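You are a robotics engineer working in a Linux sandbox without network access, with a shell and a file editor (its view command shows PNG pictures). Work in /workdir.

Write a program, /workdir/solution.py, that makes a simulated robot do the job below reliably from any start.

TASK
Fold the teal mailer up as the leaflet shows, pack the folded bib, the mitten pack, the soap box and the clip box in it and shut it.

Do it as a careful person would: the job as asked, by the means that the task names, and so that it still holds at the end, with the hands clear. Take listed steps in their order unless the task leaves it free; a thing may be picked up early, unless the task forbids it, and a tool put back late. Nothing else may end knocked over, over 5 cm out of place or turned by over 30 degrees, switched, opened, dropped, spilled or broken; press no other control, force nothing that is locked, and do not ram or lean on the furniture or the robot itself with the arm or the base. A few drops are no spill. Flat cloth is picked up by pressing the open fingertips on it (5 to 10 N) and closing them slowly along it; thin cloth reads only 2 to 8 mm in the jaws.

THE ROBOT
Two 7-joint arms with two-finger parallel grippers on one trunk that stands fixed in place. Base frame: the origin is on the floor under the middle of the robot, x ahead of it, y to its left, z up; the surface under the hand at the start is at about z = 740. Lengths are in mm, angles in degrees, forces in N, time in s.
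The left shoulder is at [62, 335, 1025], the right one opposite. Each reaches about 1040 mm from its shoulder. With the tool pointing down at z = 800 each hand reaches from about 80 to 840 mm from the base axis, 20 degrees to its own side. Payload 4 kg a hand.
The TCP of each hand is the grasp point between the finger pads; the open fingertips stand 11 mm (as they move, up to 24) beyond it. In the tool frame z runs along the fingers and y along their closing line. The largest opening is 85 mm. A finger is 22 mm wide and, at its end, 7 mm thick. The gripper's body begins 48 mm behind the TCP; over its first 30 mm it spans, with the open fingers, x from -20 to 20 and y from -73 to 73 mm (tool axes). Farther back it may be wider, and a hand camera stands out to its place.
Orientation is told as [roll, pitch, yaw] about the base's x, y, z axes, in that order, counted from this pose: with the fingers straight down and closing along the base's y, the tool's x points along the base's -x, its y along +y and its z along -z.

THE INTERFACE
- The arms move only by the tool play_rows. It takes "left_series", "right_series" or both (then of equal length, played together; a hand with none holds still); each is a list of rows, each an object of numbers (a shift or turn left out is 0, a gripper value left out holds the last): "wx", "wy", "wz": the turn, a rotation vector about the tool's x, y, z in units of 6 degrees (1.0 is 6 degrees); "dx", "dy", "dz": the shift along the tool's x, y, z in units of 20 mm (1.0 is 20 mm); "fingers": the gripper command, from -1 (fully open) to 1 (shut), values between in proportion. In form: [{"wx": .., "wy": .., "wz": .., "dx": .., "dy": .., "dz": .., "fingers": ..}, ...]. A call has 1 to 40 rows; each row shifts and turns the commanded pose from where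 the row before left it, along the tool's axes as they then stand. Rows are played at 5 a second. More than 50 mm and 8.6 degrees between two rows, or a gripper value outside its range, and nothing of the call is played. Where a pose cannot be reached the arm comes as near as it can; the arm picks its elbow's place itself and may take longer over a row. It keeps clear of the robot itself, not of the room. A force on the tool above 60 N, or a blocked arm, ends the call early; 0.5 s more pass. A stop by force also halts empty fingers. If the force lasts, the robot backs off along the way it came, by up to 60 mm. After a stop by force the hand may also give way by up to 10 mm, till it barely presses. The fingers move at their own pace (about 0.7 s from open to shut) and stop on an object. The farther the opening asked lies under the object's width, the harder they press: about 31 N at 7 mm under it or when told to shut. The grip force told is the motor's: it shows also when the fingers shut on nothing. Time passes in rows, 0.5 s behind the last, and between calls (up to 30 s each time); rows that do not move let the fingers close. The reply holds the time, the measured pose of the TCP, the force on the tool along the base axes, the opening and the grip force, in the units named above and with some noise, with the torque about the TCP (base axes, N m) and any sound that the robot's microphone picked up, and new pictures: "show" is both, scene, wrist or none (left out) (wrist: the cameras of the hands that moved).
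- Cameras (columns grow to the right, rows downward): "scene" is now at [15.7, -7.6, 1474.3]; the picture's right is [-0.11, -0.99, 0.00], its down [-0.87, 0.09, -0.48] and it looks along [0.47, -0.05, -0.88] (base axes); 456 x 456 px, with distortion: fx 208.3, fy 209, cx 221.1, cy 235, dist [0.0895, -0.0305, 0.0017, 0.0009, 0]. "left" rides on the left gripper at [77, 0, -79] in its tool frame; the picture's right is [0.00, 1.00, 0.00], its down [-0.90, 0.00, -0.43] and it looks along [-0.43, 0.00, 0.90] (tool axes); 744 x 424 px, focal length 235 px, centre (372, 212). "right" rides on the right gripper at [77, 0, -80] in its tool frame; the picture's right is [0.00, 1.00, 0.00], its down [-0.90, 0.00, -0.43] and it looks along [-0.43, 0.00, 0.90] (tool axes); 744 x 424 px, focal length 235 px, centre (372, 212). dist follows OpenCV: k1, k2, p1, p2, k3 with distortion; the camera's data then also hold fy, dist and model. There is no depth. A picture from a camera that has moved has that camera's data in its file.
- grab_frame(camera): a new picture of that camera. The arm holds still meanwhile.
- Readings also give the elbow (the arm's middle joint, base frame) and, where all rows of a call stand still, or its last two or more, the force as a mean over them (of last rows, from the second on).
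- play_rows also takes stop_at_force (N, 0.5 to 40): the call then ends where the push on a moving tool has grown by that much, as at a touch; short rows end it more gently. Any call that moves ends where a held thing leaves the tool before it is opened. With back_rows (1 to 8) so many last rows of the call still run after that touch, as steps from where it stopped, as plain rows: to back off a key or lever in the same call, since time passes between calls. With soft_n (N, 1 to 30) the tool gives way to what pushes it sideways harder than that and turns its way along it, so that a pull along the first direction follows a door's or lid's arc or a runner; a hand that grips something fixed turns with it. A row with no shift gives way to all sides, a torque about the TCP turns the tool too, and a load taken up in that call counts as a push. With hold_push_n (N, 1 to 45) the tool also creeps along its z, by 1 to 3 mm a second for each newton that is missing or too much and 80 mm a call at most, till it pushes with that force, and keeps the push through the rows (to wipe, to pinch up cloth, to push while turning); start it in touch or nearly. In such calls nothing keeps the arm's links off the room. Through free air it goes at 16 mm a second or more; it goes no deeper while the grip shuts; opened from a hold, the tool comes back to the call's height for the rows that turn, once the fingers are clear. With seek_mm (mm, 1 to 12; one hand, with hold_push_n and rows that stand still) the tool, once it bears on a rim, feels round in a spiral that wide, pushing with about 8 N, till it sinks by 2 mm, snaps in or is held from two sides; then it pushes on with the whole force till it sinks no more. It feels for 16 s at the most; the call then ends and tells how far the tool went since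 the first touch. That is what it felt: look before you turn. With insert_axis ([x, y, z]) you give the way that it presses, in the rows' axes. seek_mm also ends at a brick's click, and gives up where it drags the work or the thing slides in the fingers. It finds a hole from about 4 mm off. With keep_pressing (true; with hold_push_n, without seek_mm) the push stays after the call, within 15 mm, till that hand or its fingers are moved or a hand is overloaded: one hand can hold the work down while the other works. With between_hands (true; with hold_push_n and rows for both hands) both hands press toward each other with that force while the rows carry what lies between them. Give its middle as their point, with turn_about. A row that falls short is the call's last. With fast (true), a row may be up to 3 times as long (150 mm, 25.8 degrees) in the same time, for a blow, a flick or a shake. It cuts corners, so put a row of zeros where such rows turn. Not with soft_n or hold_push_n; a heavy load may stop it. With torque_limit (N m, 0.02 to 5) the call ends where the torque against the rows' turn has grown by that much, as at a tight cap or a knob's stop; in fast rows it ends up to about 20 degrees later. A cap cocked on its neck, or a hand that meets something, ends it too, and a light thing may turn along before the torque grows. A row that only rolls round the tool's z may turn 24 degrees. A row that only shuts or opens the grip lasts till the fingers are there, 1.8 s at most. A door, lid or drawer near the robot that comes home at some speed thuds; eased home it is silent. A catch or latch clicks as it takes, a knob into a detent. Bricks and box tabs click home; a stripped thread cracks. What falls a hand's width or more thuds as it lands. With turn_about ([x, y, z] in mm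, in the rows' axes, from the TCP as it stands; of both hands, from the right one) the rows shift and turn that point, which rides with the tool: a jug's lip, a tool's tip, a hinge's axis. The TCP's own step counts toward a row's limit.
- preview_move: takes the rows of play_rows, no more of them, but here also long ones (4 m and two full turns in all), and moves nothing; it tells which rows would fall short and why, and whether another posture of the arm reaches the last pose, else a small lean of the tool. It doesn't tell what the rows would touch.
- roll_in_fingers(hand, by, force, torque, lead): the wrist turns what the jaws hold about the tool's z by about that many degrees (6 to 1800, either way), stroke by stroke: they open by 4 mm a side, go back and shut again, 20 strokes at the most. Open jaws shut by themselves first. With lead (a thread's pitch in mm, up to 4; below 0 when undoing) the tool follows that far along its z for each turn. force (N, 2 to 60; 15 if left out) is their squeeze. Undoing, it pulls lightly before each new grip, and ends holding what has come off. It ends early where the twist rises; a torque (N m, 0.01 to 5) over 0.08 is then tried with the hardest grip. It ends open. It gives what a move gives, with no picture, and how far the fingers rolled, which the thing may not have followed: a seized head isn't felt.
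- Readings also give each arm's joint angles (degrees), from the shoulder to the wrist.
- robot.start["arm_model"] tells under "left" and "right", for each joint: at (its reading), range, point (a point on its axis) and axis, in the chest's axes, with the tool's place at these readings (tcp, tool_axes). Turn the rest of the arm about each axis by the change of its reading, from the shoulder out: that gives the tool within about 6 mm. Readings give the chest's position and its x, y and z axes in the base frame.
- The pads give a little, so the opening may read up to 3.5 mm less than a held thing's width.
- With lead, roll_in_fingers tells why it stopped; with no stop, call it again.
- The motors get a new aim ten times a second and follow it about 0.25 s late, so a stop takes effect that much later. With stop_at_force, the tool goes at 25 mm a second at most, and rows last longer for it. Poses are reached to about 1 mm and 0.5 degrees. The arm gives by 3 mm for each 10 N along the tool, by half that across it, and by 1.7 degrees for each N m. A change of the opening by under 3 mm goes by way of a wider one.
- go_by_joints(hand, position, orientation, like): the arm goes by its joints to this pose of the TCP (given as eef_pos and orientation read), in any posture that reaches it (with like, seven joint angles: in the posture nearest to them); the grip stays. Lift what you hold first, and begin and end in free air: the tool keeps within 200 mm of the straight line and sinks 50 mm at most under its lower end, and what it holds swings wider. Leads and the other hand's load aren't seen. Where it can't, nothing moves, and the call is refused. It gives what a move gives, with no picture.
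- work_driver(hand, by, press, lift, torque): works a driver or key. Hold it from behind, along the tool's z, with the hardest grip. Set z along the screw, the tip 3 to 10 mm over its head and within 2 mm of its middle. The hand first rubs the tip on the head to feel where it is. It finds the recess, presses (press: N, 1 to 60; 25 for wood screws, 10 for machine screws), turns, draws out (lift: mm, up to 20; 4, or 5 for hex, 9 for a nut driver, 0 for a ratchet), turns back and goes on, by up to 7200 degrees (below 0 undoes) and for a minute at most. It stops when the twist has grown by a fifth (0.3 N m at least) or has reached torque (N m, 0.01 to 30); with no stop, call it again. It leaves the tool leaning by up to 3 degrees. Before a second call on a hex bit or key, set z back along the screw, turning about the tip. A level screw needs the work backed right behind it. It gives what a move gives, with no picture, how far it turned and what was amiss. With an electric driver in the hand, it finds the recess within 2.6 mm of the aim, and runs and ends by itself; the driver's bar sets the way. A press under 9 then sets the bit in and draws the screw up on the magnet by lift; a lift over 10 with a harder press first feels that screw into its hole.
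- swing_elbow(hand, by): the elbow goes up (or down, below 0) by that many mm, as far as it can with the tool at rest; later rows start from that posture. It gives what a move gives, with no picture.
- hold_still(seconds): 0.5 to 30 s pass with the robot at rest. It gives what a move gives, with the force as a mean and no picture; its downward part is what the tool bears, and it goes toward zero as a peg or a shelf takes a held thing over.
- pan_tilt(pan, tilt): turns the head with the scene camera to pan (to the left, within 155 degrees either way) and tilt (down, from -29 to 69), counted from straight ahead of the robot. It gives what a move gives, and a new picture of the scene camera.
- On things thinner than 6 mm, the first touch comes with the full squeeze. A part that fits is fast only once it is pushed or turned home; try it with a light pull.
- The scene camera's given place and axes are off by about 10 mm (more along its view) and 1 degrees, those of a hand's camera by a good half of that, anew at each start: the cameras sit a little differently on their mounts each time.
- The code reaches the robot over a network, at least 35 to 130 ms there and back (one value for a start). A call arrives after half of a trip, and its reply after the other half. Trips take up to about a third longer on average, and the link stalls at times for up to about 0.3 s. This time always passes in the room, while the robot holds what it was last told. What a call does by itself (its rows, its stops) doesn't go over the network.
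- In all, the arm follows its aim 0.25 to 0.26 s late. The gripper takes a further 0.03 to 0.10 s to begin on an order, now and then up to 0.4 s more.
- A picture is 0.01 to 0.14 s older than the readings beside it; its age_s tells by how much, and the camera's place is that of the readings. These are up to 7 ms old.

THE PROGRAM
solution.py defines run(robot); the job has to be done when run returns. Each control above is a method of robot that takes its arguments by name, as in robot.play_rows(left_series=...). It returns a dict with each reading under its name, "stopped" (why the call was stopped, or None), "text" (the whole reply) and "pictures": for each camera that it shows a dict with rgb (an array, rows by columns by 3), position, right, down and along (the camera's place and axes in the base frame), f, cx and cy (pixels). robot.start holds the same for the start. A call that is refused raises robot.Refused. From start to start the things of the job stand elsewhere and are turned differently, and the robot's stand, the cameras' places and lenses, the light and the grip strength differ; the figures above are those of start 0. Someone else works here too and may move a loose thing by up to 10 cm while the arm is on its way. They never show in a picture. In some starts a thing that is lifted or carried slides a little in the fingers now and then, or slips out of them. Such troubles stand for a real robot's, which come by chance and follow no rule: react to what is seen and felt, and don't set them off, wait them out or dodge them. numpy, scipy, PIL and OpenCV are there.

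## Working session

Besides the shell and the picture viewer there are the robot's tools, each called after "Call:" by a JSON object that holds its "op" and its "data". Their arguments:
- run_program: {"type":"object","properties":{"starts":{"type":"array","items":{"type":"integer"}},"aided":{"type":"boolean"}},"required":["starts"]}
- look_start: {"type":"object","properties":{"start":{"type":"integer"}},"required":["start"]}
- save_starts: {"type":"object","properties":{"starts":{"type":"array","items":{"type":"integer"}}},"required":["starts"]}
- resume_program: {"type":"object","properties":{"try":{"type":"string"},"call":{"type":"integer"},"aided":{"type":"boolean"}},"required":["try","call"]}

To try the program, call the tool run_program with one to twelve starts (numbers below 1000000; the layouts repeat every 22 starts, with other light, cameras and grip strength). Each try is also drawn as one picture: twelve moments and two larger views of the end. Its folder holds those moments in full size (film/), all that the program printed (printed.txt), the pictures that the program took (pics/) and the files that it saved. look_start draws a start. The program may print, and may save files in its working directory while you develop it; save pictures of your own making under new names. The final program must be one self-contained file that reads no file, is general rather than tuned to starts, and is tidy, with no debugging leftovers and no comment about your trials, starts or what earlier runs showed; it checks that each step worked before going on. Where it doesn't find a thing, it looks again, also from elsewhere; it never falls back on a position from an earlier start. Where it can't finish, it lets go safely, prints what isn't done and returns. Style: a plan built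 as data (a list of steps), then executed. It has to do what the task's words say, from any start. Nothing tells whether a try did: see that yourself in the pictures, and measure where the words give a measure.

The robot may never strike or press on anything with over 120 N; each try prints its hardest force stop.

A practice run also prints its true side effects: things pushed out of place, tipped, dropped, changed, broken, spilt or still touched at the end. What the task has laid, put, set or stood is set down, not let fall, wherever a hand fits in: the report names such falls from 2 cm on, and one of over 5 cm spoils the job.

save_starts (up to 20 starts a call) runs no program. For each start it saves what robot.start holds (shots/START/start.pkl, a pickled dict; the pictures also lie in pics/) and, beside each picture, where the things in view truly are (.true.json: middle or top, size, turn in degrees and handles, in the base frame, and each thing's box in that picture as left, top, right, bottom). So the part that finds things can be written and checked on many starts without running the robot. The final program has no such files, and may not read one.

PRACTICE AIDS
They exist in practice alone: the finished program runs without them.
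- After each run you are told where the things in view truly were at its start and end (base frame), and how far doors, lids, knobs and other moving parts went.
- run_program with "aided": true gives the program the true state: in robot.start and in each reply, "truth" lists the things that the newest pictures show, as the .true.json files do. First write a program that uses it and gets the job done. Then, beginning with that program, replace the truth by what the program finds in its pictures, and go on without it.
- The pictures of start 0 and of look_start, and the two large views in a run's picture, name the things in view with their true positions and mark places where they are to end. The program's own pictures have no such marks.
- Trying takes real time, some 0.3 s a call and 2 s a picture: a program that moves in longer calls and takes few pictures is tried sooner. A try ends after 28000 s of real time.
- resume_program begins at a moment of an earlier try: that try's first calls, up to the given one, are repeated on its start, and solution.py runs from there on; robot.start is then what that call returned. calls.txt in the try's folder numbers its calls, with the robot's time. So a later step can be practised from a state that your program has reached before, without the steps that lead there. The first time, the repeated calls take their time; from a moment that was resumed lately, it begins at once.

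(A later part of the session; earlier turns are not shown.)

```bash
cd /workdir; cp <(cat src/*.py) keep/v3.py; grep -n "STEP\|TROUBLE" runs/071_start25/log.txt; tail -32 runs/071_start25/log.txt | cut -c1-260; cat src/d_paths.py
```

```text
1:STEP 0 find the mailer and the goods call 0 real 0s
20:STEP 1 set aside goods that lie in the way call 18 real 380s
35:STEP 2 slide the blank to the table edge call 34 real 427s
62:STEP 3 calibrate the hand cameras call 59 real 475s
76:STEP 4 crease the front and back walls call 81 real 537s
107:STEP 5 stand the back and front walls up call 110 real 629s
131:STEP 6 fold the left back ear in call 135 real 791s
141:STEP 7 fold the left front ear in call 145 real 851s
151:STEP 8 pass the front wall to the left hand call 155 real 906s
164:STEP 9 fold the right back ear in call 167 real 962s
168:TROUBLE the right hand cannot reach where it should go
143 632s play l tip[134.6   2.7 285.9] F[ 0.6 -0.2  0.2] w0.0 j7 115 oF[-0.2  0.4  0.7] 
144 634s play l tip[135.5   3.5 285.1] F[ 0.3  0.5 -0.3] w85.3 j7 116 oF[-1.5  0.1  1.6] 
145 638s go_b l tip[186.5  20.4 290.3] F[ 0.9  1.4 -0.4] w85.3 j7 130 oF[-0.2 -0.2  0.6] 
   146 FIT True sup 0.98/486 [282.2 507.4  -0.1] err[ 0.2 -0.6 -0.1] t1 Fr=91/89 Ba=71/72 RBE=-15/-13 LBE=88 (3.3s)
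STEP 7 fold the left front ear in call 145 real 851s
147 644s play l tip[185.9  19.7 290.5] F[-0.  -0.5 -0.1] w0.0 j7 131 oF[-0.7 -0.7  0.5] 
148 649s go_b l tip[134.  -89.9 276.5] F[-0.3  0.7  0.1] w0.0 j7 43 oF[-0.7  0.8  0.6] 
149 658s play l tip[ 81.9 -19.2  39. ] F[0.8 0.7 0.1] w0.0 j7 79 oF[1.4 0.  0.4] 
150 659s play l tip[ 68.5 -27.8  38.5] F[0.9 1.  0.9] w0.0 j7 88 oF[ 0.8 -0.4  0.3] 
152 679s play l tip[135.5 -24.6 128.4] F[ 0.4 -0.2 -1.4] w0.0 j7 52 oF[0.3 0.5 0.5] 
153 681s play l tip[137.3 -28.5 273.6] F[-1.1  0.7 -1.6] w0.0 j7 58 oF[0.4 0.1 1.1] 
154 682s play l tip[137.9 -28.  275.7] F[ 0.7  0.6 -0.3] w84.9 j7 57 oF[-0.5 -0.2  0.9] 
155 687s go_b l tip[185.6  20.5 290.2] F[0.3 0.1 0. ] w84.9 j7 130 oF[-0.9  0.7  0.7] 
   156 FIT True sup 0.98/522 [282.6 507.9  -0.1] err[ 0.6 -0.1 -0.1] t1 Fr=91/89 Ba=73/73 RBE=-14/-13 LFE=93/90 LBE=90 (2.6s)
STEP 8 pass the front wall to the left hand call 155 real 906s
157 691s play l tip[185.4  19.7 290.5] F[ 1.1 -0.6  0.5] w33.6 j7 130 oF[ 0.3 -0.3  1.1] 
158 706s go_b l tip[100.1 -77.9 277.7] F[0.4 0.5 0.6] w33.6 j7 -149 oF[-0.4  0.4  1. ] 
159 709s play l tip[ 75.1 -61.3  36.2] F[-0.7  0.   0.5] w33.6 j7 -154 oF[0.6 0.1 1.4] 
160 710s play l tip[ 74.2 -61.   38.1] F[ 0.   0.7 -0.3] w3.3 j7 -154 oF[ 0.5 -1.3  1.2] 
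161 716s play l tip[ 74.2 -61.   38.1] F[-0.3  1.5  0. ] w3.3 j7 -154 oF[-0.4 -1.2  0.9] 
162 717s play l tip[ 74.2 -61.   38.1] F[-0.8  1.9  0.4] w3.3 j7 -154 oF[-0.6 -1.5  0.3] 
163 718s play r tip[ 74.7 -60.   38.7] F[ 0.1 -1.1 -0.4] w35.8 j7 -107 oF[-0.7  0.   0.7] 
164 720s play r tip[ 74.  -59.4 131.3] F[-0.2  0.1  0.5] w35.8 j7 -101 oF[-1.5  0.1  0.8] 
165 722s play r tip[ 73.8 -57.9 276.7] F[0.1 0.7 0.2] w35.8 j7 -94 oF[0.4 0.5 0.3] 
166 723s play r tip[ 73.  -58.1 277.1] F[-0.4  0.4  0.7] w85.3 j7 -94 oF[ 0.6 -0.7  0.4] 
167 736s go_b r tip[170.   36.9 289.8] F[-0.   0.1  0.2] w85.3 j7 163 oF[ 0.4 -0.4  0.3] 
   168 FIT True sup 0.97/496 [282.1 507.3   0.1] err[ 1.1 -0.7  0.1] t1 Fr=90/89 Ba=73/74 RBE=-15 LFE=93/90 LBE=90/87 (2.2s)
STEP 9 fold the right back ear in call 167 real 962s
169 741s play r tip[171.3  37.  290.5] F[-0.4  0.7 -0.1] w0.1 j7 164 oF[-0.6  0.2  0.2] 
170 745s go_b r tip[145.3  35.8 278.1] F[-0.2  1.1  0.1] w0.1 j7 121 oF[ 0.5 -0.1  0.2] 
171 748s play r tip[191.1 108.4 119.2] F[ 0.1  0.2 -0.7] w0.1 j7 123 oF[-0.7 -0.4  0.4] right hand out of reach, approached as far as the arm can: row 7 (row 7: joint 6 at its end (1 is at the shoulder); short by 20.0 mm and 0.0 degrees)
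TROUBLE the right hand cannot reach where it should go
# ---------------------------------------------------------------- hand paths on the mailer

BACK_CREASE, FRONT_CREASE = np.array([[0, 60.5, CARD / 2], [0, -60.5, CARD / 2]])
ON_SIDE_FLAP = To(np.array([203, 0, CARD]), upright(0), 85)
ON_SIDE_WALL = To(np.array([107, -12, 64.6]), lean(0, 30, 0), 40)


def moved(to, *shift):
    return to._replace(tip=np.add(to.tip, shift))


def camera_at(u, v, z, bearing, tilt=0):
    """The open hand with its camera at this point."""
    turn = upright(bearing) @ rotation((0, 1, 0), tilt)
    return To(np.array([u, v, z]) - turn @ [77, 0, -90], turn, 85)


def pitched(to, base, wall):
    """A waypoint on the front wall, carried along as the base and that wall are tipped back by these angles."""
    crease = BACK_CREASE + rotation((-1, 0, 0), base) @ (FRONT_CREASE - BACK_CREASE)
    turn = rotation((-1, 0, 0), wall)
    return To(crease + turn @ (to.tip - FRONT_CREASE), turn @ to.turn, pace=8)


def behind(name, angles, spot, turn):
    """The shut fingertips bearing on the outer face of a panel, at a spot of the flat blank."""
    normal = folded(angles)[name][0][:, 2]
    corner = 11 * abs(turn[:, 0] @ normal) + 7 * abs(turn[:, 1] @ normal)
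    return To(on_card(name, angles, [*spot, 0]) - normal * corner, turn, 0)


def on_back_wall(tilt):
    """Open fingertips on the flat back wall, with the hand leant back from the base that is to rise."""
    return To(np.array([92, 98, CARD]), lean(90, tilt, 90), 85)


def under_front_edge(angle, depth=16, width=50):
    """Open jaws whose lower finger is a ramp under the front edge, raised about the back crease."""
    turn = lean(-90, 30, 180)
    edge = BACK_CREASE + rotation((-1, 0, 0), angle) @ [80, -183.5, 0]
    return To(edge + turn[:, 2] * depth + np.array([0, cos(30), sin(30)]) * (width / 2 - 1), turn, width, 12)


def on_front_wall(base, wall):
    """Jaws on the front wall, with base and wall at these angles from the table."""
    crease = BACK_CREASE + rotation((-1, 0, 0), base) @ [80, -121, 0]
    return To(crease + rotation((-1, 0, 0), wall) @ [0, -40, 0], lean(-90, 90 - wall, 180))


OFF_FRONT_WALL = moved(on_front_wall(0, 62), 0, -70 * cos(62), 70 * sin(62))


def astride_front_wall(angle, u, width):
    """Upright jaws astride the front wall, the outer pad bearing on its edge."""
    edge = on_card('front', {'front': angle}, [u, -123, 0])
    return To(edge + [0, width / 2, -26], upright(0), width, 8)


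def push_back_wall(angle, angles):
    """The finger takes the lid by its far edge and slides down toward the wall; past 143 it only presses down."""
    turn = lean(ramp(angle, [40, 70], [-8, 0]), ramp(angle, [110, 135], [45, 30]), 90)
    if angle < 90:
        edge = on_card('tuck', {'back': angle}, [45, 298, 0])
        return To(edge + [-14, ramp(angle - angles['back'], [0, 8], [32, 14]), -24], turn, 0)
    to = behind('tuck', {'back': min(angle, 143)}, (35, ramp(angle, [105, 135], [272, 110])), turn)
    return to if angle <= 143 else moved(to, 0, (143 - angle) / 6, 143 - angle)._replace(pace=3)


def push_back_ear(angle, angles):
    stages = [-15, 40, 80, 120, 150]
    turn = lean(ramp(angle, stages, [12, -10, -35, -60, -75]), ramp(angle, stages, [52, 52, 44, 33, 31]),
                ramp(angle, stages, [195, 205, 215, 225, 230]))
    return behind('right back ear', {'back': angles['back'], 'right back ear': angle},
                  (143, ramp(angle, [50, 120], [82.5, 98.5])), turn)


def push_front_ear(angle, angles):
    return behind('right front ear', {'front': angles['front'], 'right front ear': angle}, (143, -98.5),
                  upright(ramp(angle, [60, 160], [200, 250])))


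def push_side(angle, angles=None):
    spot = (ramp(angle, [8, 30], [224, 213.5]), ramp(angle, [22, 45], [-40, -28]))
    return behind('right outer', {'right outer': angle}, spot, lean(0, ramp(angle, [20, 80], [50, 25]), 180))


def astride_side(inner, outer, z, pace=6, tilt=0):
    """Open jaws astride the side wall, with the faces of their pads at these u; then leant out about the outer tip."""
    width = outer - inner
    return To(np.array([outer - width / 2 * cos(tilt), 0, z + width / 2 * sin(tilt)]), lean(0, tilt, 270), width, pace)


def roll_down(angle):
    """The inner finger keeps on the inner wall as that swings down from level."""
    return astride_side(96.5 - 52 * cos(angle) - CARD / 2 * sin(angle), 106,
                        64 - 52 * sin(angle) + CARD / 2 * cos(angle))


# The way in to a side wall that is still straight, and to one that has been rolled but has sprung open.
TO_STRAIGHT_SIDE = [astride_side(*stop) for stop in (
    (230, 280, 75, 30), (170, 220, 75, 30), (130, 180, 100, 30), (90, 140, 105), (65, 115, 90), (58, 108, 70))]
TO_SPRUNG_SIDE = [astride_side(*stop, tilt=25) for stop in (
    (90, 175, 110, 30), (90, 175, 35, 12), (50, 135, 40), (23, 108, 50), (58, 108, 50))]


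def beside_good(u, v):
    return To(np.array([u, v, CARD + 6]), lean(270, 15, 270), 0, 5)


def push_wing(angle, angles):
    """The lid gives way a little, first forward and then backward, as the wing is pushed round."""
    stages = [-15, 60, 110, 160]
    turn = lean(ramp(angle, stages, [25, 10, -35, -75]), ramp(angle, stages, [35, 35, 32, 30]),
                ramp(angle, stages, [200, 205, 205, 215]))
    giving = {'back': ramp(angle, [-10, 10, 90, 130], [90, 92, 92, 88]), 'right wing': angle,
              'lid': ramp(angle, [-10, 15, 60, 90, 150], [0, 9, 8, 3, -7])}
    return behind('right wing', giving, (ramp(angle, [60, 120], [136.4, 132.4]), 182), turn)


def press_tuck(angle):
    """The fingertips press on the tuck flap's edge, and on its face once it hangs down."""
    giving = {'back': ramp(angle, [90, 140], [89, 86]), 'lid': ramp(angle, [40, 90, 150], [3, 0, -4]), 'tuck': angle}
    if angle <= 90:
        tip = on_card('tuck', giving, [38, 298, CARD / 2]) + [0, 0, CARD / 2 * sin(angle)]
    else:
        tip = on_card('tuck', giving, [38, ramp(angle, [90, 120], [278, 284]), 0]) + [0, -20, 0]
    return To(tip, upright(292), 40, 5)


def on_lid(angle, width, tilt):
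    """Jaws astride the tuck crease, leant toward the front, with the rear fingertip on the lid."""
    rear = on_card('lid', {'back': 90, 'lid': angle}, [35, ramp(angle, [25, 50], [222, 206.3]), CARD / 2])
    return To(rear - np.array([0, cos(tilt), sin(tilt)]) * width / 2, lean(270, tilt, 180), width, 5)


def leading_lid(angle):
    return on_lid(angle, 85, ramp(angle, [0, 30], [0, -20]))


def pinching_lid(angle, tuck):
    """The fingertips keep their spots on the lid and on the tuck flap, equally far from the crease."""
    return on_lid(angle, 70 * cos(tuck / 2) + CARD * sin(tuck / 2), angle + tuck / 2 - 90)


# How a crease is bent past its mark, so that it springs back to it. The hand comes in by the `entry` offsets, follows
# the path from `first` to `over` degrees, stays some seconds, goes back to `leave` and off by `exit`.
Bend = namedtuple('Bend', 'path first entry over seconds leave exit rest least')
BENDS = {
    'back': Bend(push_back_wall, 90, [(170, -70, 90), (120, 0, 20)], 160, 60, 80, (170, -10, 30), 91, 84),
    'back ear': Bend(push_back_ear, -40, [(70, 18, 90), (40, 18, 5), (0, 18, 0)], 163, 15, 85, (20, -20, 90), 95, 82),
    'front ear': Bend(push_front_ear, -24, [(0, 0, 90)], 152, 15, 75, (10, 0, 90), 89, 82),
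    'wing': Bend(push_wing, -25, [(70, 12, 80), (40, 12, 5), (0, 12, 0)], 160, 15, 75, (50, -10, 60), 95, 86),
}
```

```bash
cd /workdir; sed -n 1,420p src/e_steps.py
```

```text
# ---------------------------------------------------------------- the steps

WORK_V = 510
SURVEY = [(230, 400, 400, 270), (230, 600, 380, 270)]
SURVEY_AGAIN = [(520, 200, 380, 240), (420, 480, 380, 240), (130, 640, 330, 200)]
LOOKOUTS = [(170, -40, 380, 270), (190, -90, 350, 215, 10)]
CALIBRATION = [(30, 40, 250, 180, 20), (130, 190, 300, 90, 10), (120, -60, 230, 270)]
OVERHEAD = (0, -70, 300, 270)
FROM_BEHIND = [(130, 170, 270, 90, 10), (170, 130, 260, 120)]
PARKED = To(np.array([310, 0, 290]), upright(180))
PIN_TILTS = (15, 10, 0, -10, -20)
CREASING_POSES = [('left', on_back_wall(PIN_TILTS[-1])), ('right', under_front_edge(0))]
STANDING_POSES = [('left', ON_SIDE_FLAP), ('right', OFF_FRONT_WALL)]
FOLDING_POSES = list(product(HANDS, (push_wing(-25, {}), push_back_ear(-40, {'back': 90}), beside_good(9, 3))))
FINGER_ROOM = [np.array([(-u, near), (u, near), (u, far), (-u, far)])
               for u, near, far in ((275, -70, 10), (205, 0, 140))]
SIDE_PANELS = ('outer', 'top', 'inner', 'front ear', 'back ear')
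SPRUNG_SIDE = (52, 40, 70)
LANE = 270
CELL = 4.0
TABLE_GRID = grid(np.arange(-840, 840, CELL), np.arange(100, 1000, CELL), 0)
SEEN = 0.21

# How a good goes in: the jaws close across it (0) or along it (90), with the hand at one of some leans and the
# fingertips so high on it. It is set down at a spot, so far over the floor as the fingers need to clear the goods
# beside it, and pushed on to its place, where the gripper would not fit.
Slot = namedtuple('Slot', 'jaws leans grip_z spot gap place')
SLOTS = {
    'folded bib': Slot(0, (10, 20), 6.5, (-26, 3), 0, (-59, 3)),
    'mitten pack': Slot(0, (10, 20), 6.5, (26, 3), 0, (60, 3)),
    'soap box': Slot(90, (18,), 8, (1, 27), 13.5, (1, 27)),
    'clip box': Slot(90, (0, 10), 8, (1, -20), 12, (1, -20)),
}
Grasp = namedtuple('Grasp', 'hand jaws lean span to')


def outline_of(name):
    return np.array([(-1, -1), (1, -1), (1, 1), (-1, 1)]) * GOODS[name][:2] / 2


def corners(name, place):
    return laid(place, np.c_[outline_of(name), np.zeros(4)])


def agree(place, known):
    return np.hypot(*(place - known)[:2]) < 14 and abs(wrap(place[2] - known[2], 180)) < 10


def covered(shapes):
    """The cells of the table under some convex outlines, each at its place."""
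    cells = np.zeros(TABLE_GRID.shape[:2], np.uint8)
    for place, outline in shapes:
        points = laid(place, np.c_[outline, np.zeros(len(outline))]) - TABLE_GRID[0, 0]
        cv2.fillConvexPoly(cells, np.round(points[:, :2] / CELL).astype(np.int32), 1)
    return cells > 0


def distance_to(cells):
    return cv2.distanceTransform((~cells).astype(np.uint8), cv2.DIST_L2, 5) * CELL


def hand_cloud(width):
    shares = np.linspace(0, 1, 9)[:, None, None, None]
    return np.concatenate([(part[:, None] * shares + part * (1 - shares)).reshape(-1, 3)
                           for part in gripper_parts(width)])


class Job:
    """What is known of the scene, and the steps that work on it."""

    def __init__(self, robot):
        self.body, self.card = Body(robot), Card()
        self.lenses = {hand: np.zeros(7) for hand in HANDS}
        self.place, self.angles, self.locked = np.zeros(3), {}, set()
        self.edge = self.station = self.stand = self.home = self.bare = self.room = None
        self.goods, self.grips, self.carrier = {}, {}, None

    # ------------------------------------------------------------ looking

    def tool(self, hand, place=None):
        return Tool(self.body, hand, self.place if place is None else place, mirrored=hand == 'left')

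    @property
    def headroom(self):
        return max(150, on_card('tuck', {'back': self.angles.get('back', 0)}, [0, 298, 0])[2] + 50)

    @property
    def bench(self):
        """The frame that the hands keep their ways in: the mailer's, or the station's while the blank lies flat."""
        return self.place if self.angles else self.station

    def view(self, hand, spot=None):
        if spot:
            self.tool(hand, (*self.place[:2], self.bench[2])).fly(camera_at(*spot), self.headroom)
        return View(self.body, hand, self.lenses)

    def park(self, hand):
        tool = self.tool(hand, self.bench)
        if np.linalg.norm(self.body.pose(hand)[0] - tool.above(PARKED, self.headroom)[0]) > 80:
            tool.fly(PARKED, self.headroom)

    def survey_views(self, spots):
        for spot in spots:
            for hand in HANDS:
                self.tool(hand, (0, 0, 0)).fly(camera_at(*spot), max(230, self.headroom))
            yield from (self.view(hand) for hand in HANDS)

    def fitted(self, views, place, expected):
        """Takes over the mailer's place and angles from the views, if they bear them out."""
        angles = {**self.angles, **expected}
        free = [name for name in PANELS if name in angles and name not in self.locked]
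        for name in free:
            if name in expected:
                low = min(self.angles.get(name, 0), angles[name] - 20) - 10
                angles[name] = self.card.scan(views, place, angles, name, low, angles[name] + 30)
            elif name in ('back', 'lid'):
                angles[name] = self.card.scan(views, place, angles, name, angles[name] - 20, angles[name] + 20)
        place, angles = self.card.fit(views, place, angles, free)
        support = self.card.support(views, place, angles)
        if len(support) < 60 or support.mean() < 0.6:
            return False
        self.place, self.angles = place, angles
        return True

    def inspect(self, hand, expected=None, spots=LOOKOUTS):
        """Looks at the mailer for its place and angles; `expected` has guesses for creases that were just bent."""
        views, expected = [], expected or {}
        for spot in spots:
            views.append(self.view(hand, spot))
            if self.fitted(views, self.place, expected):
                return
            guess = self.card.search(views, self.place, {**self.angles, **expected}, 112, 32)
            if self.fitted(views, guess, expected):
                return
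        raise Trouble('the mailer is not to be made out')

    def find_blank(self, views):
        middle = teal_middle(views)
        if middle is None:
            return False
        guesses = [self.card.search(views, np.r_[laid((*middle[:2], angle), [0, -70, 0])[:2], angle], {}, 32, 16)
                   for angle in range(0, 360, 30)]
        place = max(guesses, key=lambda guess: self.card.support(views, guess, {}).mean())
        self.place, _ = self.card.fit(views, place, {}, lenses=self.lenses, reaches=(8, 4, 2))
        self.edge = table_edge(views, self.place)
        return self.edge is not None and self.card.support(views, self.place, {}).mean() > 0.75

    def find_goods(self, views, names):
        """Notes where these goods lie; tells whether all were found."""
        middle = np.r_[laid(self.edge, [0, 290, 0])[:2], self.edge[2]]
        found = {name: find_good(views, name, middle, (560, 268)) for name in names}
        self.goods.update({name: place for name, (place, score) in found.items() if score > SEEN})
        return all(score > SEEN for _, score in found.values())

    def survey(self):
        views = []
        for spots in (SURVEY, SURVEY_AGAIN):
            views += self.survey_views(spots)
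            if self.find_blank(views) and self.find_goods(views, GOODS):
                self.bare = self.table_top(views)
                return
        raise Trouble('the mailer, the table edge or one of the goods is not to be found')

    def table_top(self, views):
        """The cells of the mailer's table that hold nothing but the mailer and the goods."""
        ours = covered([(self.place, panel.outline) for panel in PANELS.values()]
                       + [(place, outline_of(name)) for name, place in self.goods.items()])
        top = bare_table(views, TABLE_GRID) | (distance_to(ours) < 24)
        top &= seen_from(self.edge, TABLE_GRID)[..., 1] > 0
        labels = cv2.connectedComponents(cv2.medianBlur(top.astype(np.uint8), 3), connectivity=4)[1]
        return labels == np.median(labels[ours & top])

    def calibrate(self):
        """Finds the hand cameras' errors from views of the flat blank from all sides."""
        self.inspect('right')
        views = []
        for hand in HANDS:
            self.park(other(hand))
            views += [self.view(hand, spot) for spot in LOOKOUTS[:1] + CALIBRATION]
        self.park('right')
        for _ in range(3):
            self.place, _ = self.card.fit(views, self.place, {}, lenses=self.lenses, reaches=(10, 6, 3, 2, 1.5))
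            if self.card.support(views, self.place, {}).mean() > 0.85:
                return
        raise Trouble('the views of the blank do not agree')

    # ------------------------------------------------------------ bringing the blank to the table edge

    def by_edge(self, u, depth):
        """The place at this u that lies square to the table's edge and so far in from it."""
        along = (u - laid(self.edge, [0, depth, 0])[0]) / cos(self.edge[2])
        return np.r_[laid(self.edge, [along, depth, 0])[:2], self.edge[2]]

    def along_edge(self, depth, u):
        """Places at this depth all along the table's edge, the nearest to this u first."""
        return [self.by_edge(step, depth) for step in sorted(range(-400, 401, 20), key=lambda step: abs(step - u))]

    def strain(self, place, poses):
        """By how much the worst of some poses of the hands lies outside the arms' easy range."""
        stretches = [self.tool(hand, place).stretch(to) for hand, to in poses]
        return max(0, max(stretches) - LONGEST_REACH, SHORTEST_REACH - min(stretches))

    def choose_places(self):
        """Places for creasing the walls, for standing them up and for the rest, with the fewest goods in the way.

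        At a table that the robot faces they are straight ahead. At a turned one they are where both hands reach."""
        def easiest(places, poses):
            return sorted(places, key=lambda place: self.strain(place, poses))

        def places_for(station):
            depth = max(60, WORK_V + seen_from(self.edge, [0, 0, 0])[1])
            stand = easiest([self.by_edge(station[0], depth), *self.along_edge(50, station[0])], STANDING_POSES)[0]
            facing = [place * [1, 1, 0] for place in self.along_edge(88, stand[0])]
            return station, stand, easiest([stand, *facing], FOLDING_POSES)[0]

        stations = easiest(self.along_edge(83, 0) + self.along_edge(50, self.place[0]), CREASING_POSES)[:5]
        return min(map(places_for, stations), key=lambda places: len(self.in_the_way(self.room_left(*places))))

    def room_left(self, station, stand, home):
        """For each cell of the table, how far it is from all that the blank and the fingers will sweep."""
        swing = wrap(self.place[2] - station[2])
        stops = [station + [*(self.place - station)[:2], swing], station + [0, 0, swing], station, stand, home]
        return distance_to(covered([(place, panel.outline) for first, last in zip(stops, stops[1:])
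                                    for place in np.linspace(first, last, 16) for panel in PANELS.values()]
                                   + list(product((stand, home), FINGER_ROOM))))

    def in_the_way(self, room):
        return [name for name, place in self.goods.items() if (room[covered([(place, outline_of(name))])] < 10).any()]

    def clear_way(self):
        """Picks the places to work at, and sets goods aside that the work there would touch."""
        self.station, self.stand, self.home = self.choose_places()
        self.room = self.room_left(self.station, self.stand, self.home)
        for _ in range(8):
            names = self.in_the_way(self.room)
            if not names:
                return
            self.set_aside(names[0])
        raise Trouble('goods are still in the way')

    def slide_blank(self):
        """Shifts and turns the blank, stroke by stroke, till its front wall overhangs the table's edge."""
        for _ in range(26):
            swing, shift = wrap(self.station[2] - self.place[2]), (self.station - self.place)[:2]
            off = abs(seen_from(self.station, [*self.place[:2], 0])[:2]) / [12, 5]
            if off.max() > (1 if abs(swing) < 3 else 4):
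                self.stroke(0, np.r_[shift * min(1, 140 / np.linalg.norm(shift)), 0])
            elif abs(swing) >= 3:
                self.stroke(-132 * np.sign(swing), np.r_[0, 0, swing / np.ceil(abs(swing) / 24)])
            else:
                return
        raise Trouble('the blank does not come to the table edge')

    def stroke(self, u, change):
        """Drags the blank under the open fingertips, set down at this u. They slip, so they go farther than it."""
        first, last = (laid(place, [u, 0, CARD]) for place in (self.place, self.place + change))
        hand = HANDS[int(first[0] + last[0] > 0)]
        bearing = 270 + self.station[2]
        if u:
            easy = 165 if hand == 'right' else 15
            bearing = easy + wrap(self.place[2] + change[2] / 2 - easy, 180)
        slip = (last - first) * (0.19 + 1.5 / np.linalg.norm(last - first))
        start = To(first - slip, upright(bearing - 0.75 * change[2]), 85)
        self.park(other(hand))
        tool = Tool(self.body, hand)
        tool.fly(start, self.headroom)
        self.body.origin[2] += (self.bear_on(tool, start, 10) - CARD) / 2
        tool.press(10, To([*(last + slip)[:2], tool.tip[2]], upright(bearing + 0.75 * change[2]), pace=6), WAIT, WAIT)
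        tool.rise(230)
        self.place = self.place + change
        self.inspect(hand, spots=[None, *LOOKOUTS])

    @staticmethod
    def bear_on(tool, spot, force, keep=False):
        """Comes down on a spot and presses there. Gives the height of the touch."""
        tool.go(moved(spot, 0, 0, 14))
        if not tool.touch(moved(spot, 0, 0, -10).tip, 6):
            raise Trouble('the fingertips met nothing')
        height = tool.tip[2]
        tool.press(force, keep=keep)
        return height

    def pin(self, hand, spot, force):
        tool = self.tool(hand)
        tool.fly(moved(spot, 60, 0, 0), self.headroom)
        tool.go(moved(spot, 0, 0, 50))
        self.bear_on(tool, spot, force, keep=True)

    def unpin(self, hand):
        tool = self.tool(hand)
        tool.go(To(tool.tip + [0, 0, 15], pace=5))
        tool.drift(tool.tip + [60, 0, 75])

    # ------------------------------------------------------------ folding

    def crease_walls(self):
        """With the back wall pinned, tips the base up by the front wall; lays it down again with that wall upright."""
        tilt = min(PIN_TILTS, key=lambda tilt: self.strain(self.station, [('left', on_back_wall(tilt))]))
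        top, slack = 85 + tilt, 0.46 * (85 + tilt)
        right = self.seize_front_edge(tilt)
        right.go(*(on_front_wall(angle, angle) for angle in sweep(60, top, 6)))
        right.go(*(on_front_wall(angle, max(angle, ramp(angle, [slack, top], [90, min(top, 90)])))
                   for angle in sweep(top, slack, 6)))
        self.unpin('left')
        self.tool('left').drift([300, 60, 200])
        right.go(*(on_front_wall(angle, 90) for angle in sweep(slack, 6, 6)))
        self.place = self.stand
        right = self.tool('right')
        right.go(on_front_wall(6, 90)._replace(pace=8), on_front_wall(0, 90)._replace(pace=6),
                 *(on_front_wall(0, angle) for angle in [*sweep(90, 115, 6), *sweep(115, 62, 6)]))
        self.pin('left', ON_SIDE_FLAP, 22)
        right.go(To(width=40), WAIT, WAIT, OFF_FRONT_WALL)
        self.inspect('right', {'back': 0.36 * top, 'front': 57})
        if self.angles['back'] < 0.24 * top or self.angles['front'] < 42:
            raise Trouble('the front and back walls have not taken their creases')

    def seize_front_edge(self, tilt):
        for _ in range(3):
            self.slide_blank()
            pinned = self.place
            self.pin('left', on_back_wall(tilt), 18)
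            self.inspect('right')
            right = self.tool('right')
            if np.hypot(*(self.place - pinned)[:2]) < 6:
                start = under_front_edge(0)
                right.fly(moved(start, 0, -15, 60), self.headroom)
                right.go(moved(start, 0, -15, 60)._replace(pace=30), moved(start, 0, -8, 0),
                         *map(under_front_edge, sweep(0, 58, 4)), under_front_edge(59, 22, 25),
                         on_front_wall(60, 60)._replace(width=4))
                if 2 < right.grip() < 6:
                    return right
                right.go(To(width=50), WAIT, moved(under_front_edge(58), 0, -60, 40))
            self.unpin('left')
            self.inspect('right', {'back': 0})
        raise Trouble('the front wall is not to be seized')

    def bend(self, hand, crease):
        name, bend = crease if crease in PANELS else f'{hand} {crease}', BENDS[crease]
        for extra in (0, 4, 8):
            tool, angles = self.tool(hand), self.angles
            first, over = min(angles.get(name, 0), bend.first), bend.over + extra
            entry = [moved(bend.path(first, angles), *offset) for offset in bend.entry]
            tool.fly(entry[0], self.headroom)
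            tool.go(*entry, *(bend.path(angle, angles) for angle in sweep(first, over, 5)))
            self.body.dwell(bend.seconds * (1 + extra / 4))
            tool.go(*(bend.path(angle, angles)._replace(pace=30) for angle in sweep(over, bend.leave, 6)),
                    moved(bend.path(bend.leave, angles), *bend.exit))
            self.inspect(hand, {name: bend.rest})
            if self.angles[name] >= bend.least:
                return
        raise Trouble(f'the {name} crease springs back')

    def stand_walls(self):
        """Stands the back wall up, and leaves the right hand holding the front wall."""
        self.bend('right', 'back')
        self.angles.update({'left back ear': -22, 'right back ear': -22})
        self.hold_front('right', 75)
        self.unpin('left')
        self.carry_home('right')

    def hold_front(self, hand, u):
        """Grips the front wall and holds it upright."""
        for _ in range(3):
            tool, angle = self.tool(hand), min(self.angles['front'], 90)
            width = ramp(angle, [45, 85], [62, 34])
            start = moved(astride_front_wall(angle, u, width), 0, -15, 0)._replace(pace=20)
            tool.fly(start, self.headroom)
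            tool.go(moved(start, 0, 0, 50)._replace(pace=30), start)
            if angle < 85:
                tool.go(*(astride_front_wall(step, u, 40) for step in sweep(angle, 90, 7)),
                        astride_front_wall(90, u, 20), WAIT)
            held = astride_front_wall(90, u, CARD)
            tool.go(held)
            if 1.5 < tool.grip() < 5:
                self.grips[hand], self.angles['front'] = tool.put(held), 90
                if self.locked and len(self.grips) == 1:
                    self.carry_home(hand)
                return
            tool.go(To(width=36), WAIT, WAIT)
            self.inspect(hand, {'front': angle})
        raise Trouble('the front wall is not to be gripped')

    def held(self, hand):
        """Where a hand grips the front wall, in the mailer's frame."""
        grip = self.grips[hand]
        return To(seen_from(self.place, grip.tip), rotation((0, 0, 1), -self.place[2]) @ grip.turn, pace=8)

    def carry_home(self, hand):
        """Slides the mailer by its front wall to its home place, if it is far off that."""
        if (abs(self.place - self.home) > [40, 20, 8]).any():
            self.park(other(hand))
            held = self.held(hand)
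            way = [Tool(self.body, hand, place).put(held) for place in np.linspace(self.place, self.home, 9)]
            self.body.go(hand, way)
            self.place, self.grips[hand] = self.home, way[-1]
            self.inspect(other(hand))

    def let_go(self, hand):
        tool = self.tool(hand)
        tool.go(To(width=36), WAIT, WAIT)
        del self.grips[hand]
        tool.rise(130)
        self.inspect(hand)

    def hand_over(self, hand):
        self.hold_front(hand, 75)
        self.let_go(other(hand))

    def raise_side(self, hand):
        """The holding hand tips the mailer up so that a finger gets under the side flap, which it pushes upright."""
        name, holder = f'{hand} outer', Tool(self.body, other(hand), self.place)
        held = self.held(other(hand))
        along = holder.stretch(pitched(held, 25, 25)) < LONGEST_REACH
        tipping = [pitched(held, angle, angle * along) for angle in sweep(0, 25, 5)]
        for extra in (0, 8, 16):
            tool, start = self.tool(hand), push_side(6)
            tool.fly(moved(start, 40, 0, 90), self.headroom)
            holder.go(*tipping)
            tool.go(moved(start, 40, 0, 90), moved(start, 25, 0, 0)._replace(pace=20), start._replace(pace=10),
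                    *map(push_side, sweep(6, 25, 5)))
```

View /workdir/runs/071_start25/film.png

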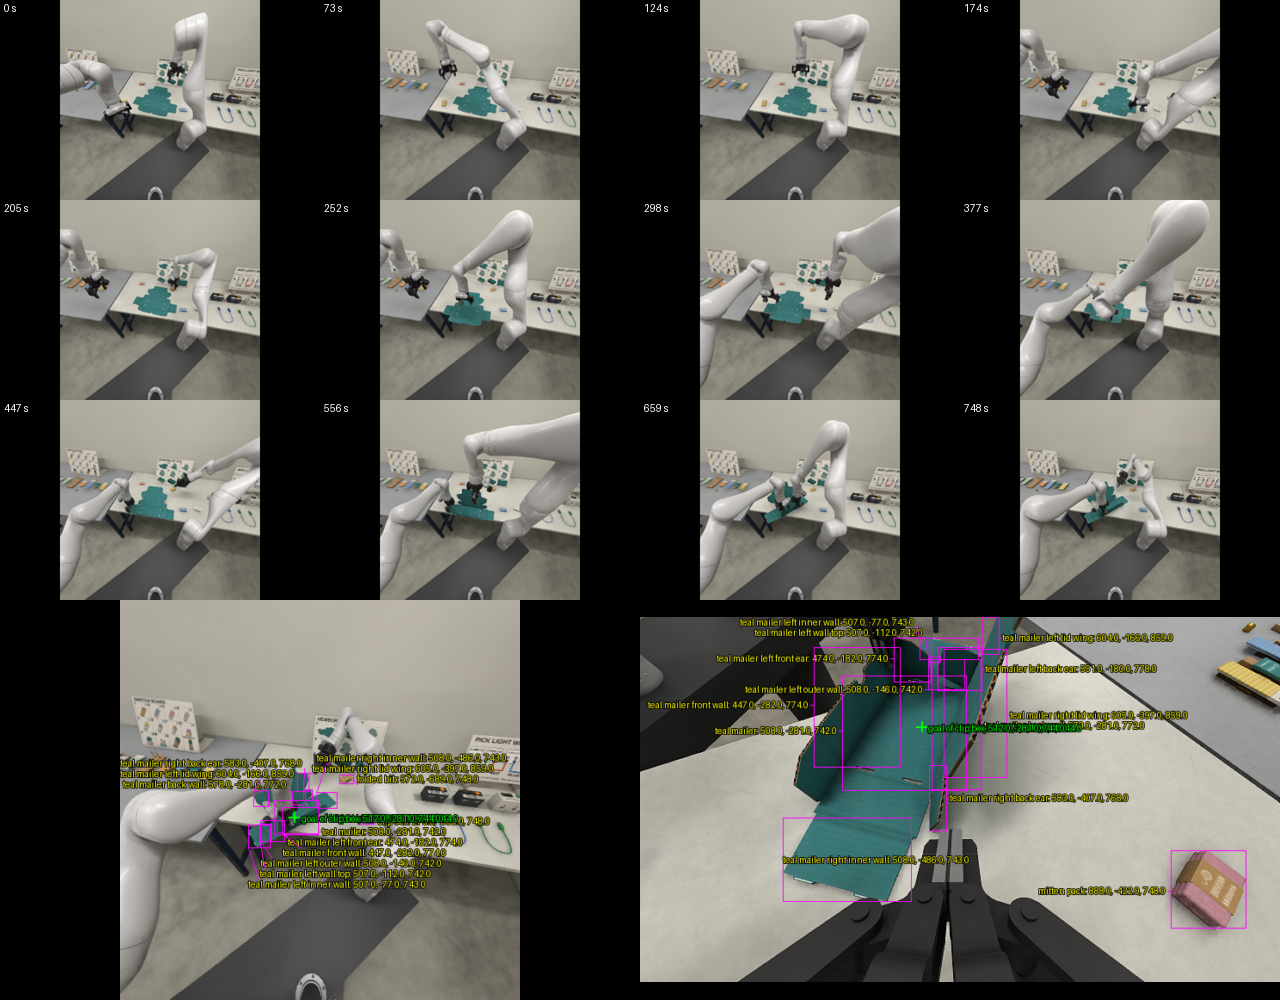

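```bash
cd /workdir; sed -n 420,740p src/e_steps.py
```

```text
                    *map(push_side, sweep(6, 25, 5)))
            holder.go(*tipping[::-1])
            tool.go(*map(push_side, [*sweep(25, 102 + extra, 5), *sweep(102 + extra, 45, 7)]),
                    moved(push_side(45), 40, 0, 10), moved(push_side(45), 60, 0, 80))
            self.inspect(hand, {name: 44})
            if self.angles[name] > 32:
                return
        raise Trouble(f'the {hand} side wall does not come up')

    def true_back_wall(self, hand):
        """Nudges the lid from behind till the back wall stands nearly square; past square it would bar the roll."""
        turn = lean(0, 32, 180)
        for angle in (91, 94, 98, 103):
            if self.angles['back'] >= 86:
                return
            tool = self.tool(hand)
            start = moved(behind('tuck', self.angles, (70, 272), turn), 0, 35, 0)
            end = behind('tuck', {'back': angle}, (70, 276), turn)
            tool.fly(moved(start, 130, 0, 20), self.headroom)
            tool.go(moved(start, 130, 0, 20), start, end._replace(pace=8), moved(end, 0, 50, 0),
                    moved(end, 160, 50, 20))
            self.inspect(hand, {'back': 88})
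        if self.angles['back'] < 84:
            raise Trouble('the back wall does not stay square')

    def roll_side(self, hand):
        """Rolls the side wall in over the ears and locks it, while the other hand sets the mailer down flat."""
        names = [f'{hand} {name}' for name in SIDE_PANELS]
        square = dict.fromkeys(['front', 'back', *names], 89.7)
        for entry in [TO_STRAIGHT_SIDE] + [TO_SPRUNG_SIDE] * 3:
            self.true_back_wall(hand)
            self.tool(other(hand)).press(5)
            tool = self.tool(hand)
            tool.fly(entry[0], self.headroom)
            tool.go(*entry, astride_side(58, 108, 50), *map(roll_down, (40, 50, 60, 70)), WAIT, WAIT)
            seated = self.seat_tabs(tool)
            views = [self.view(hand, LOOKOUTS[0])]
            place, angles = self.card.fit(views, self.place, {**self.angles, **square, 'lid': 0}, ['lid'])
            if seated and self.card.support(views, place, angles, names[:3]).mean() > 0.65:
                self.place, self.angles = place, angles
                self.locked.update(square)
                return
            self.angles.update(zip(names, SPRUNG_SIDE))
            self.fitted(views, self.place, {})
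        raise Trouble(f'the {hand} side wall does not lock')

    @staticmethod
    def seat_tabs(tool):
        """Squeezes a rolled wall, draws its tabs down into their slots and presses on its top. Tells if it sank."""
        for lift in (14, 17, 20):
            tool.go(astride_side(79, 107, 9, 3), WAIT, WAIT, WAIT, astride_side(83, 106, 10, 3), WAIT,
                    astride_side(95, 105, lift, 3), WAIT, WAIT)
            if 7.5 < tool.grip() < 12:
                tool.go(To([100, 0, lift - 9], pace=2), WAIT, WAIT, To([100, 0, lift - 3], pace=3))
                break
            tool.go(To(width=28), WAIT, WAIT)
        tool.go(To(width=30), WAIT, WAIT, To([100, 0, 85]), To(width=0), WAIT, WAIT)
        for force in (25, 32, 40):
            tool.go(To([100, 0, 74]))
            seated = tool.touch([100, 0, 50], force) and abs(tool.tip[2] - 65.5) < 2
            if seated:
                break
        tool.rise(130)
        return seated

    # ------------------------------------------------------------ the goods

    def blocked(self, to, name):
        """Whether a hand at this waypoint would touch another good or the mailer."""
        blocks = [(place, GOODS[good].length / 2, GOODS[good].width / 2, GOODS[good].height)
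                  for good, place in self.goods.items() if good != name]
        if self.locked:
            blocks += [(self.place, 110, 66, 66), ((*laid(self.place, [0, 60, 0])[:2], self.place[2]), 150, 18, 240)]
        cloud = to.tip + hand_cloud(to.width) @ to.turn.T
        return any((abs(seen_from(place, cloud)) < np.add(sizes, 3)).all(1).any() for place, *sizes in blocks)

    def grasp_at(self, name, hand, jaws, tilt, bearing):
        good, place = GOODS[name], self.goods[name]
        bearing = place[2] + jaws + 180 * round((bearing - place[2] - jaws) / 180)
        span, height = good.length if jaws else good.width, max(SLOTS[name].grip_z, 3.5 + 11 * abs(sin(tilt)))
        return Grasp(hand, jaws, tilt, span,
                     To(np.r_[place[:2], height], lean(bearing, tilt, bearing), min(85, span + 18)))

    def grasp(self, name, hands, all_jaws, leans):
        """The first of these grasps that is free and in reach, or None. No hand reaches across standing walls."""
        u, v, _ = seen_from(self.bench, [*self.goods[name][:2], 0])
        near = HANDS[int(u > 0)]
        able = [near] if self.angles and v < 220 else [near, other(near)]
        for hand, tilt, jaws, about in product([hand for hand in able if hand in hands], leans, all_jaws, (0, 180)):
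            bearing = (150 if hand == 'right' else 30) + about
            grasp = self.grasp_at(name, hand, jaws, tilt, bearing)
            tip, turn, width, _ = grasp.to
            if not self.blocked(grasp.to, name) and self.body.reaches(
                    hand, [*self.lane_to(hand, tip - 80 * turn[:, 2]), tip], turn, width):
                return grasp
        return None

    def lane_to(self, hand, point):
        """A way to a point from beside the mailer, round its lid."""
        side, (u, v, z) = 1 if hand == 'right' else -1, seen_from(self.bench, point)
        return list(laid(self.bench, [(side * LANE, -30, z), (side * max(LANE, side * u), v, z), (u, v, z)]))

    def look_for(self, name):
        """Finds a good again that is not where it was."""
        for hand in HANDS:
            self.retire(hand)
        views = []
        for spots in (SURVEY, SURVEY_AGAIN):
            views += self.survey_views(spots)
            if self.find_goods(views, [name]):
                return
        raise Trouble(f'the {name} is not to be found')

    def retire(self, hand):
        """Brings a hand back beside the mailer, if it is out behind it."""
        tool = Tool(self.body, hand)
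        if self.tool(hand, self.bench).tip[1] > 40:
            tool.go(*map(To, self.lane_to(hand, [*tool.tip[:2], max(tool.tip[2], 80)])[::-1]))

    def holds(self, grasp):
        return abs(self.body.width(grasp.hand) - grasp.span) < 6

    def pick(self, name, hands, all_jaws, leans):
        """Lifts a good and brings it beside the mailer. Gives the grasp, or None if no such grasp is to be had."""
        slack = 0
        for _ in range(8):
            grasp = self.grasp(name, hands, all_jaws, leans)
            if grasp is None:
                return None
            self.park(other(grasp.hand))
            self.retire(grasp.hand)
            tool, (tip, turn, _, _) = Tool(self.body, grasp.hand), grasp.to
            lane = self.lane_to(grasp.hand, tip - 80 * turn[:, 2])
            tool.fly(To(lane[0], turn, 85), 150 if abs(self.tool(grasp.hand).tip[0]) > 200 else self.headroom)
            tool.go(*map(To, lane))
            known = self.goods[name]
            place, score = find_good([self.view(grasp.hand)], name, known, (125, 125))
            there = score > SEEN / 2 and agree(place, known)
            if not there and score < SEEN:
                self.look_for(name)
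                continue
            self.goods[name] = place
            if not there:
                continue
            grasp = self.grasp_at(name, *grasp[:3], np.degrees(np.arctan2(turn[1, 0], turn[0, 0])))
            tool.go(moved(grasp.to, *-30 * turn[:, 2])._replace(width=min(85, grasp.to.width + slack)))
            if tool.go(To(grasp.to.tip, pace=5), stop_at_force=6):
                slack += 8
            else:
                tool.grip(grasp.span)
            self.carrier = grasp.hand
            tool.go(To(tool.tip - 45 * turn[:, 2], pace=10))
            if self.holds(grasp):
                tool.go(*(To(point, pace=20) for point in self.lane_to(grasp.hand, tool.tip)[1::-1]))
            if self.holds(grasp):
                return grasp
            self.carrier = None
        raise Trouble(f'the {name} is not to be picked up')

    def set_down(self, tool, tip):
        tool.go(To(tip, pace=5), WAIT, stop_at_force=4)
        tool.go(To(width=min(85, tool.width + 9)), WAIT, WAIT, WAIT, To(tool.tip + [0, 0, 25], pace=8))
        self.carrier = None

    def free_spot(self, hand, name):
        """The best spot for setting a good aside on this hand's side of the mailer, or None."""
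        side = 1 if hand == 'right' else -1
        free = np.minimum(self.room, distance_to(~self.bare))
        for good, place in self.goods.items():
            if good != name:
                free = np.minimum(free, np.linalg.norm(TABLE_GRID[..., :2] - place[:2], axis=-1) - 55)
        points = seen_from(self.home, TABLE_GRID)
        away = np.linalg.norm(points - [side * 340, 70, 0], axis=-1)
        stretch = np.linalg.norm(TABLE_GRID + self.body.stretch(hand, To(np.zeros(3), upright(0))), axis=-1)
        usable = (free > 40) & (away < 300) & (side * points[..., 0] > 170) & (stretch > 320) & (stretch < 670)
        return TABLE_GRID[usable][np.argmax((np.minimum(free, 62) - 0.04 * away)[usable])] if usable.any() else None

    def set_aside(self, name):
        """Puts a good down at a free spot, turned so that it is easy to pack from there."""
        spots = {hand: spot for hand in HANDS if (spot := self.free_spot(hand, name)) is not None}
        grasp = self.pick(name, spots, (0, 90), (0, 12, -12, 24, -24, 36, -36))
        if grasp is None:
            raise Trouble(f'the {name} is out of reach, or there is no room to set it aside')
        tool, spot = Tool(self.body, grasp.hand), spots[grasp.hand]
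        bearing = 90 if grasp.jaws != SLOTS[name].jaws else 180 * (grasp.hand == 'right')
        if not self.body.reaches(grasp.hand, [spot + [0, 0, 50], spot], lean(bearing, grasp.lean, bearing), grasp.span):
            bearing += 180
        tool.go(*self.body.glide(grasp.hand, spot + [0, 0, 50], lean(bearing, grasp.lean, bearing)))
        if self.holds(grasp):
            self.set_down(tool, spot + [0, 0, grasp.to.tip[2]])
            self.goods[name] = np.r_[spot[:2], bearing - grasp.jaws]
        else:
            self.carrier = None
            self.look_for(name)

    def in_mailer(self, hand, name):
        """Looks into the mailer for a good; gives its place in the mailer's frame, or None."""
        view = self.view(hand, OVERHEAD)
        self.fitted([view], self.place, {})
        place, score = find_good([view], name, self.place, (95, 60), CARD)
        if score < SEEN:
            return None
        self.goods[name] = place
        return np.r_[seen_from(self.place, [*place[:2], 0])[:2], place[2] - self.place[2]]

    def pack(self, name):
        slot = SLOTS[name]
        for _ in range(5):
            grasp = self.pick(name, HANDS, [slot.jaws], slot.leans)
            if grasp is None:
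                self.set_aside(name)
                continue
            hand, tool = grasp.hand, Tool(self.body, grasp.hand)
            beside = Tool(self.body, hand, self.place).put(To([*seen_from(self.place, tool.tip)[:2], 100],
                                                              lean(270, grasp.lean, 270)))
            tool.go(*self.body.glide(hand, beside.tip, beside.turn))
            if self.holds(grasp):
                self.inspect(hand, spots=[None])
                tool = Tool(self.body, hand, self.place)
                tool.go(To([slot.spot[0], min(slot.spot[1], 0), 90], lean(270, grasp.lean, 270), pace=35),
                        To([*slot.spot, 84]), WAIT, To([*slot.spot, 52], pace=16))
            if self.holds(grasp):
                self.set_down(tool, [*slot.spot, CARD + grasp.to.tip[2] + slot.gap])
                tool.go(To([slot.spot[0], -10, 110]))
            self.carrier = None
            place = self.in_mailer(hand, name)
            if place is not None:
                break
            self.look_for(name)
        else:
            raise Trouble(f'the {name} does not get into the mailer')
        if slot.spot != slot.place:
            place = self.push_out(name, place)
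        if place is None or (abs(corners(name, place)[:, :2] - [0, 4]) > [91, 56]).any():
            raise Trouble(f'the {name} does not lie right in the mailer')
        for hand in HANDS:
            self.park(hand)

    def push_out(self, name, place):
        """Pushes a good out to its side of the mailer, which the other hand holds down. Gives its new place."""
        goal = SLOTS[name].place[0]
        side, hand = np.sign(goal), HANDS[goal > 0]
        self.park(hand)
        self.pin(other(hand), ON_SIDE_WALL, 10)
        for _ in range(3):
            tool, v = Tool(self.body, hand, self.place), np.clip(place[1], -20, 12)
            start = beside_good(side * (min(side * corners(name, place)[:, 0]) - 17), v)
            end = beside_good(goal - side * (GOODS[name].width / 2 + 11), v)
            tool.fly(moved(start, 0, -30, 0), self.headroom)
            tool.go(moved(start, 0, 0, 70)._replace(pace=30))
            if not tool.go(start, stop_at_force=5):
                tool.go(end, WAIT, WAIT, moved(end, -6 * side, 0, 0))
            tool.go(To([tool.tip[0], -10, 90]))
            place = self.in_mailer(hand, name)
            if place is None or (goal - place[0]) * side < 2.5:
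                break
        self.unpin(other(hand))
        return place

    # ------------------------------------------------------------ shutting

    def bend_tuck(self):
        """Tips the tuck flap over by its edge. It is bent no further than it needs, as its spring holds the lid."""
        for _ in range(3):
            tool = self.tool('right')
            edge = To(on_card('tuck', self.angles, [38, 298, CARD / 2]), upright(292), 40)
            tool.fly(moved(edge, 60, -20, 50), self.headroom)
            tool.go(moved(edge, 0, 0, 12))
            if tool.touch(moved(edge, 0, 0, -10).tip, 5):
                edge = To(tool.tip, pace=4)
                tool.press(9, WAIT, WAIT, moved(edge, 0, -26, 0))
                tool.go(moved(edge, 0, -30, -16)._replace(pace=3), WAIT, WAIT, *map(press_tuck, sweep(45, 122, 6)),
                        *(press_tuck(angle)._replace(pace=30) for angle in sweep(122, 50, 6)))
            self.inspect('right', {'tuck': 59})
            if self.angles['tuck'] > 40:
                return
        raise Trouble('the tuck flap does not bend')

    def shut_lid(self):
        """Leads the lid down with the tuck flap held in, presses it home, and presses the front wall against it."""
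        for _ in range(3):
            self.pin('left', ON_SIDE_WALL._replace(tip=ON_SIDE_WALL.tip * [1, 0, 1], width=85), 20)
            self.inspect('right', {'tuck': 62})
            tool, first = self.tool('right'), min(self.angles['lid'], 58)
            start, halfway = moved(leading_lid(first), 0, 5, 5), max(first, 50)
            tool.fly(start._replace(turn=upright(180)), self.headroom)
            tool.go(moved(start, 0, 0, 50)._replace(pace=30))
            jammed = tool.go(start, *map(leading_lid, sweep(first, halfway, 5)),
                             *(pinching_lid(halfway, tuck) for tuck in sweep(40, 118, 10)),
                             *(pinching_lid(angle, 118) for angle in sweep(halfway, 72, 4)), on_lid(72, 48, 15),
                             *(on_lid(angle, 85, 15) for angle in sweep(72, 86, 4)), stop_at_force=15)
            if not jammed and tool.touch(moved(on_lid(90, 85, 15), 0, 0, -20).tip, 10):
                tool.go(on_lid(91, 85, 15), on_lid(91, 39, 15), WAIT, WAIT, WAIT, on_lid(91, 85, 15))
            tool.go(To(tool.tip + [0, 0, 12], width=85, pace=2), To(tool.tip + [0, 0, 30], pace=6))
            tool.rise(200)
            self.unpin('left')
            self.inspect('right', {'lid': 90}, FROM_BEHIND)
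            if self.angles['lid'] > 86:
                return
        raise Trouble('the lid stands ajar')

    # ------------------------------------------------------------ ending

    def clear_hands(self):
        """Sets down what is carried, lets go of the mailer and takes both hands up and away."""
        if self.carrier:
            tool = Tool(self.body, self.carrier)
            self.set_down(tool, [*tool.tip[:2], 6])
        for hand in HANDS:
            self.tool(hand).go(To(width=max(36, self.body.width(hand))), WAIT, WAIT)
        for hand in HANDS:
            self.tool(hand).rise(200)
            self.park(hand)
```

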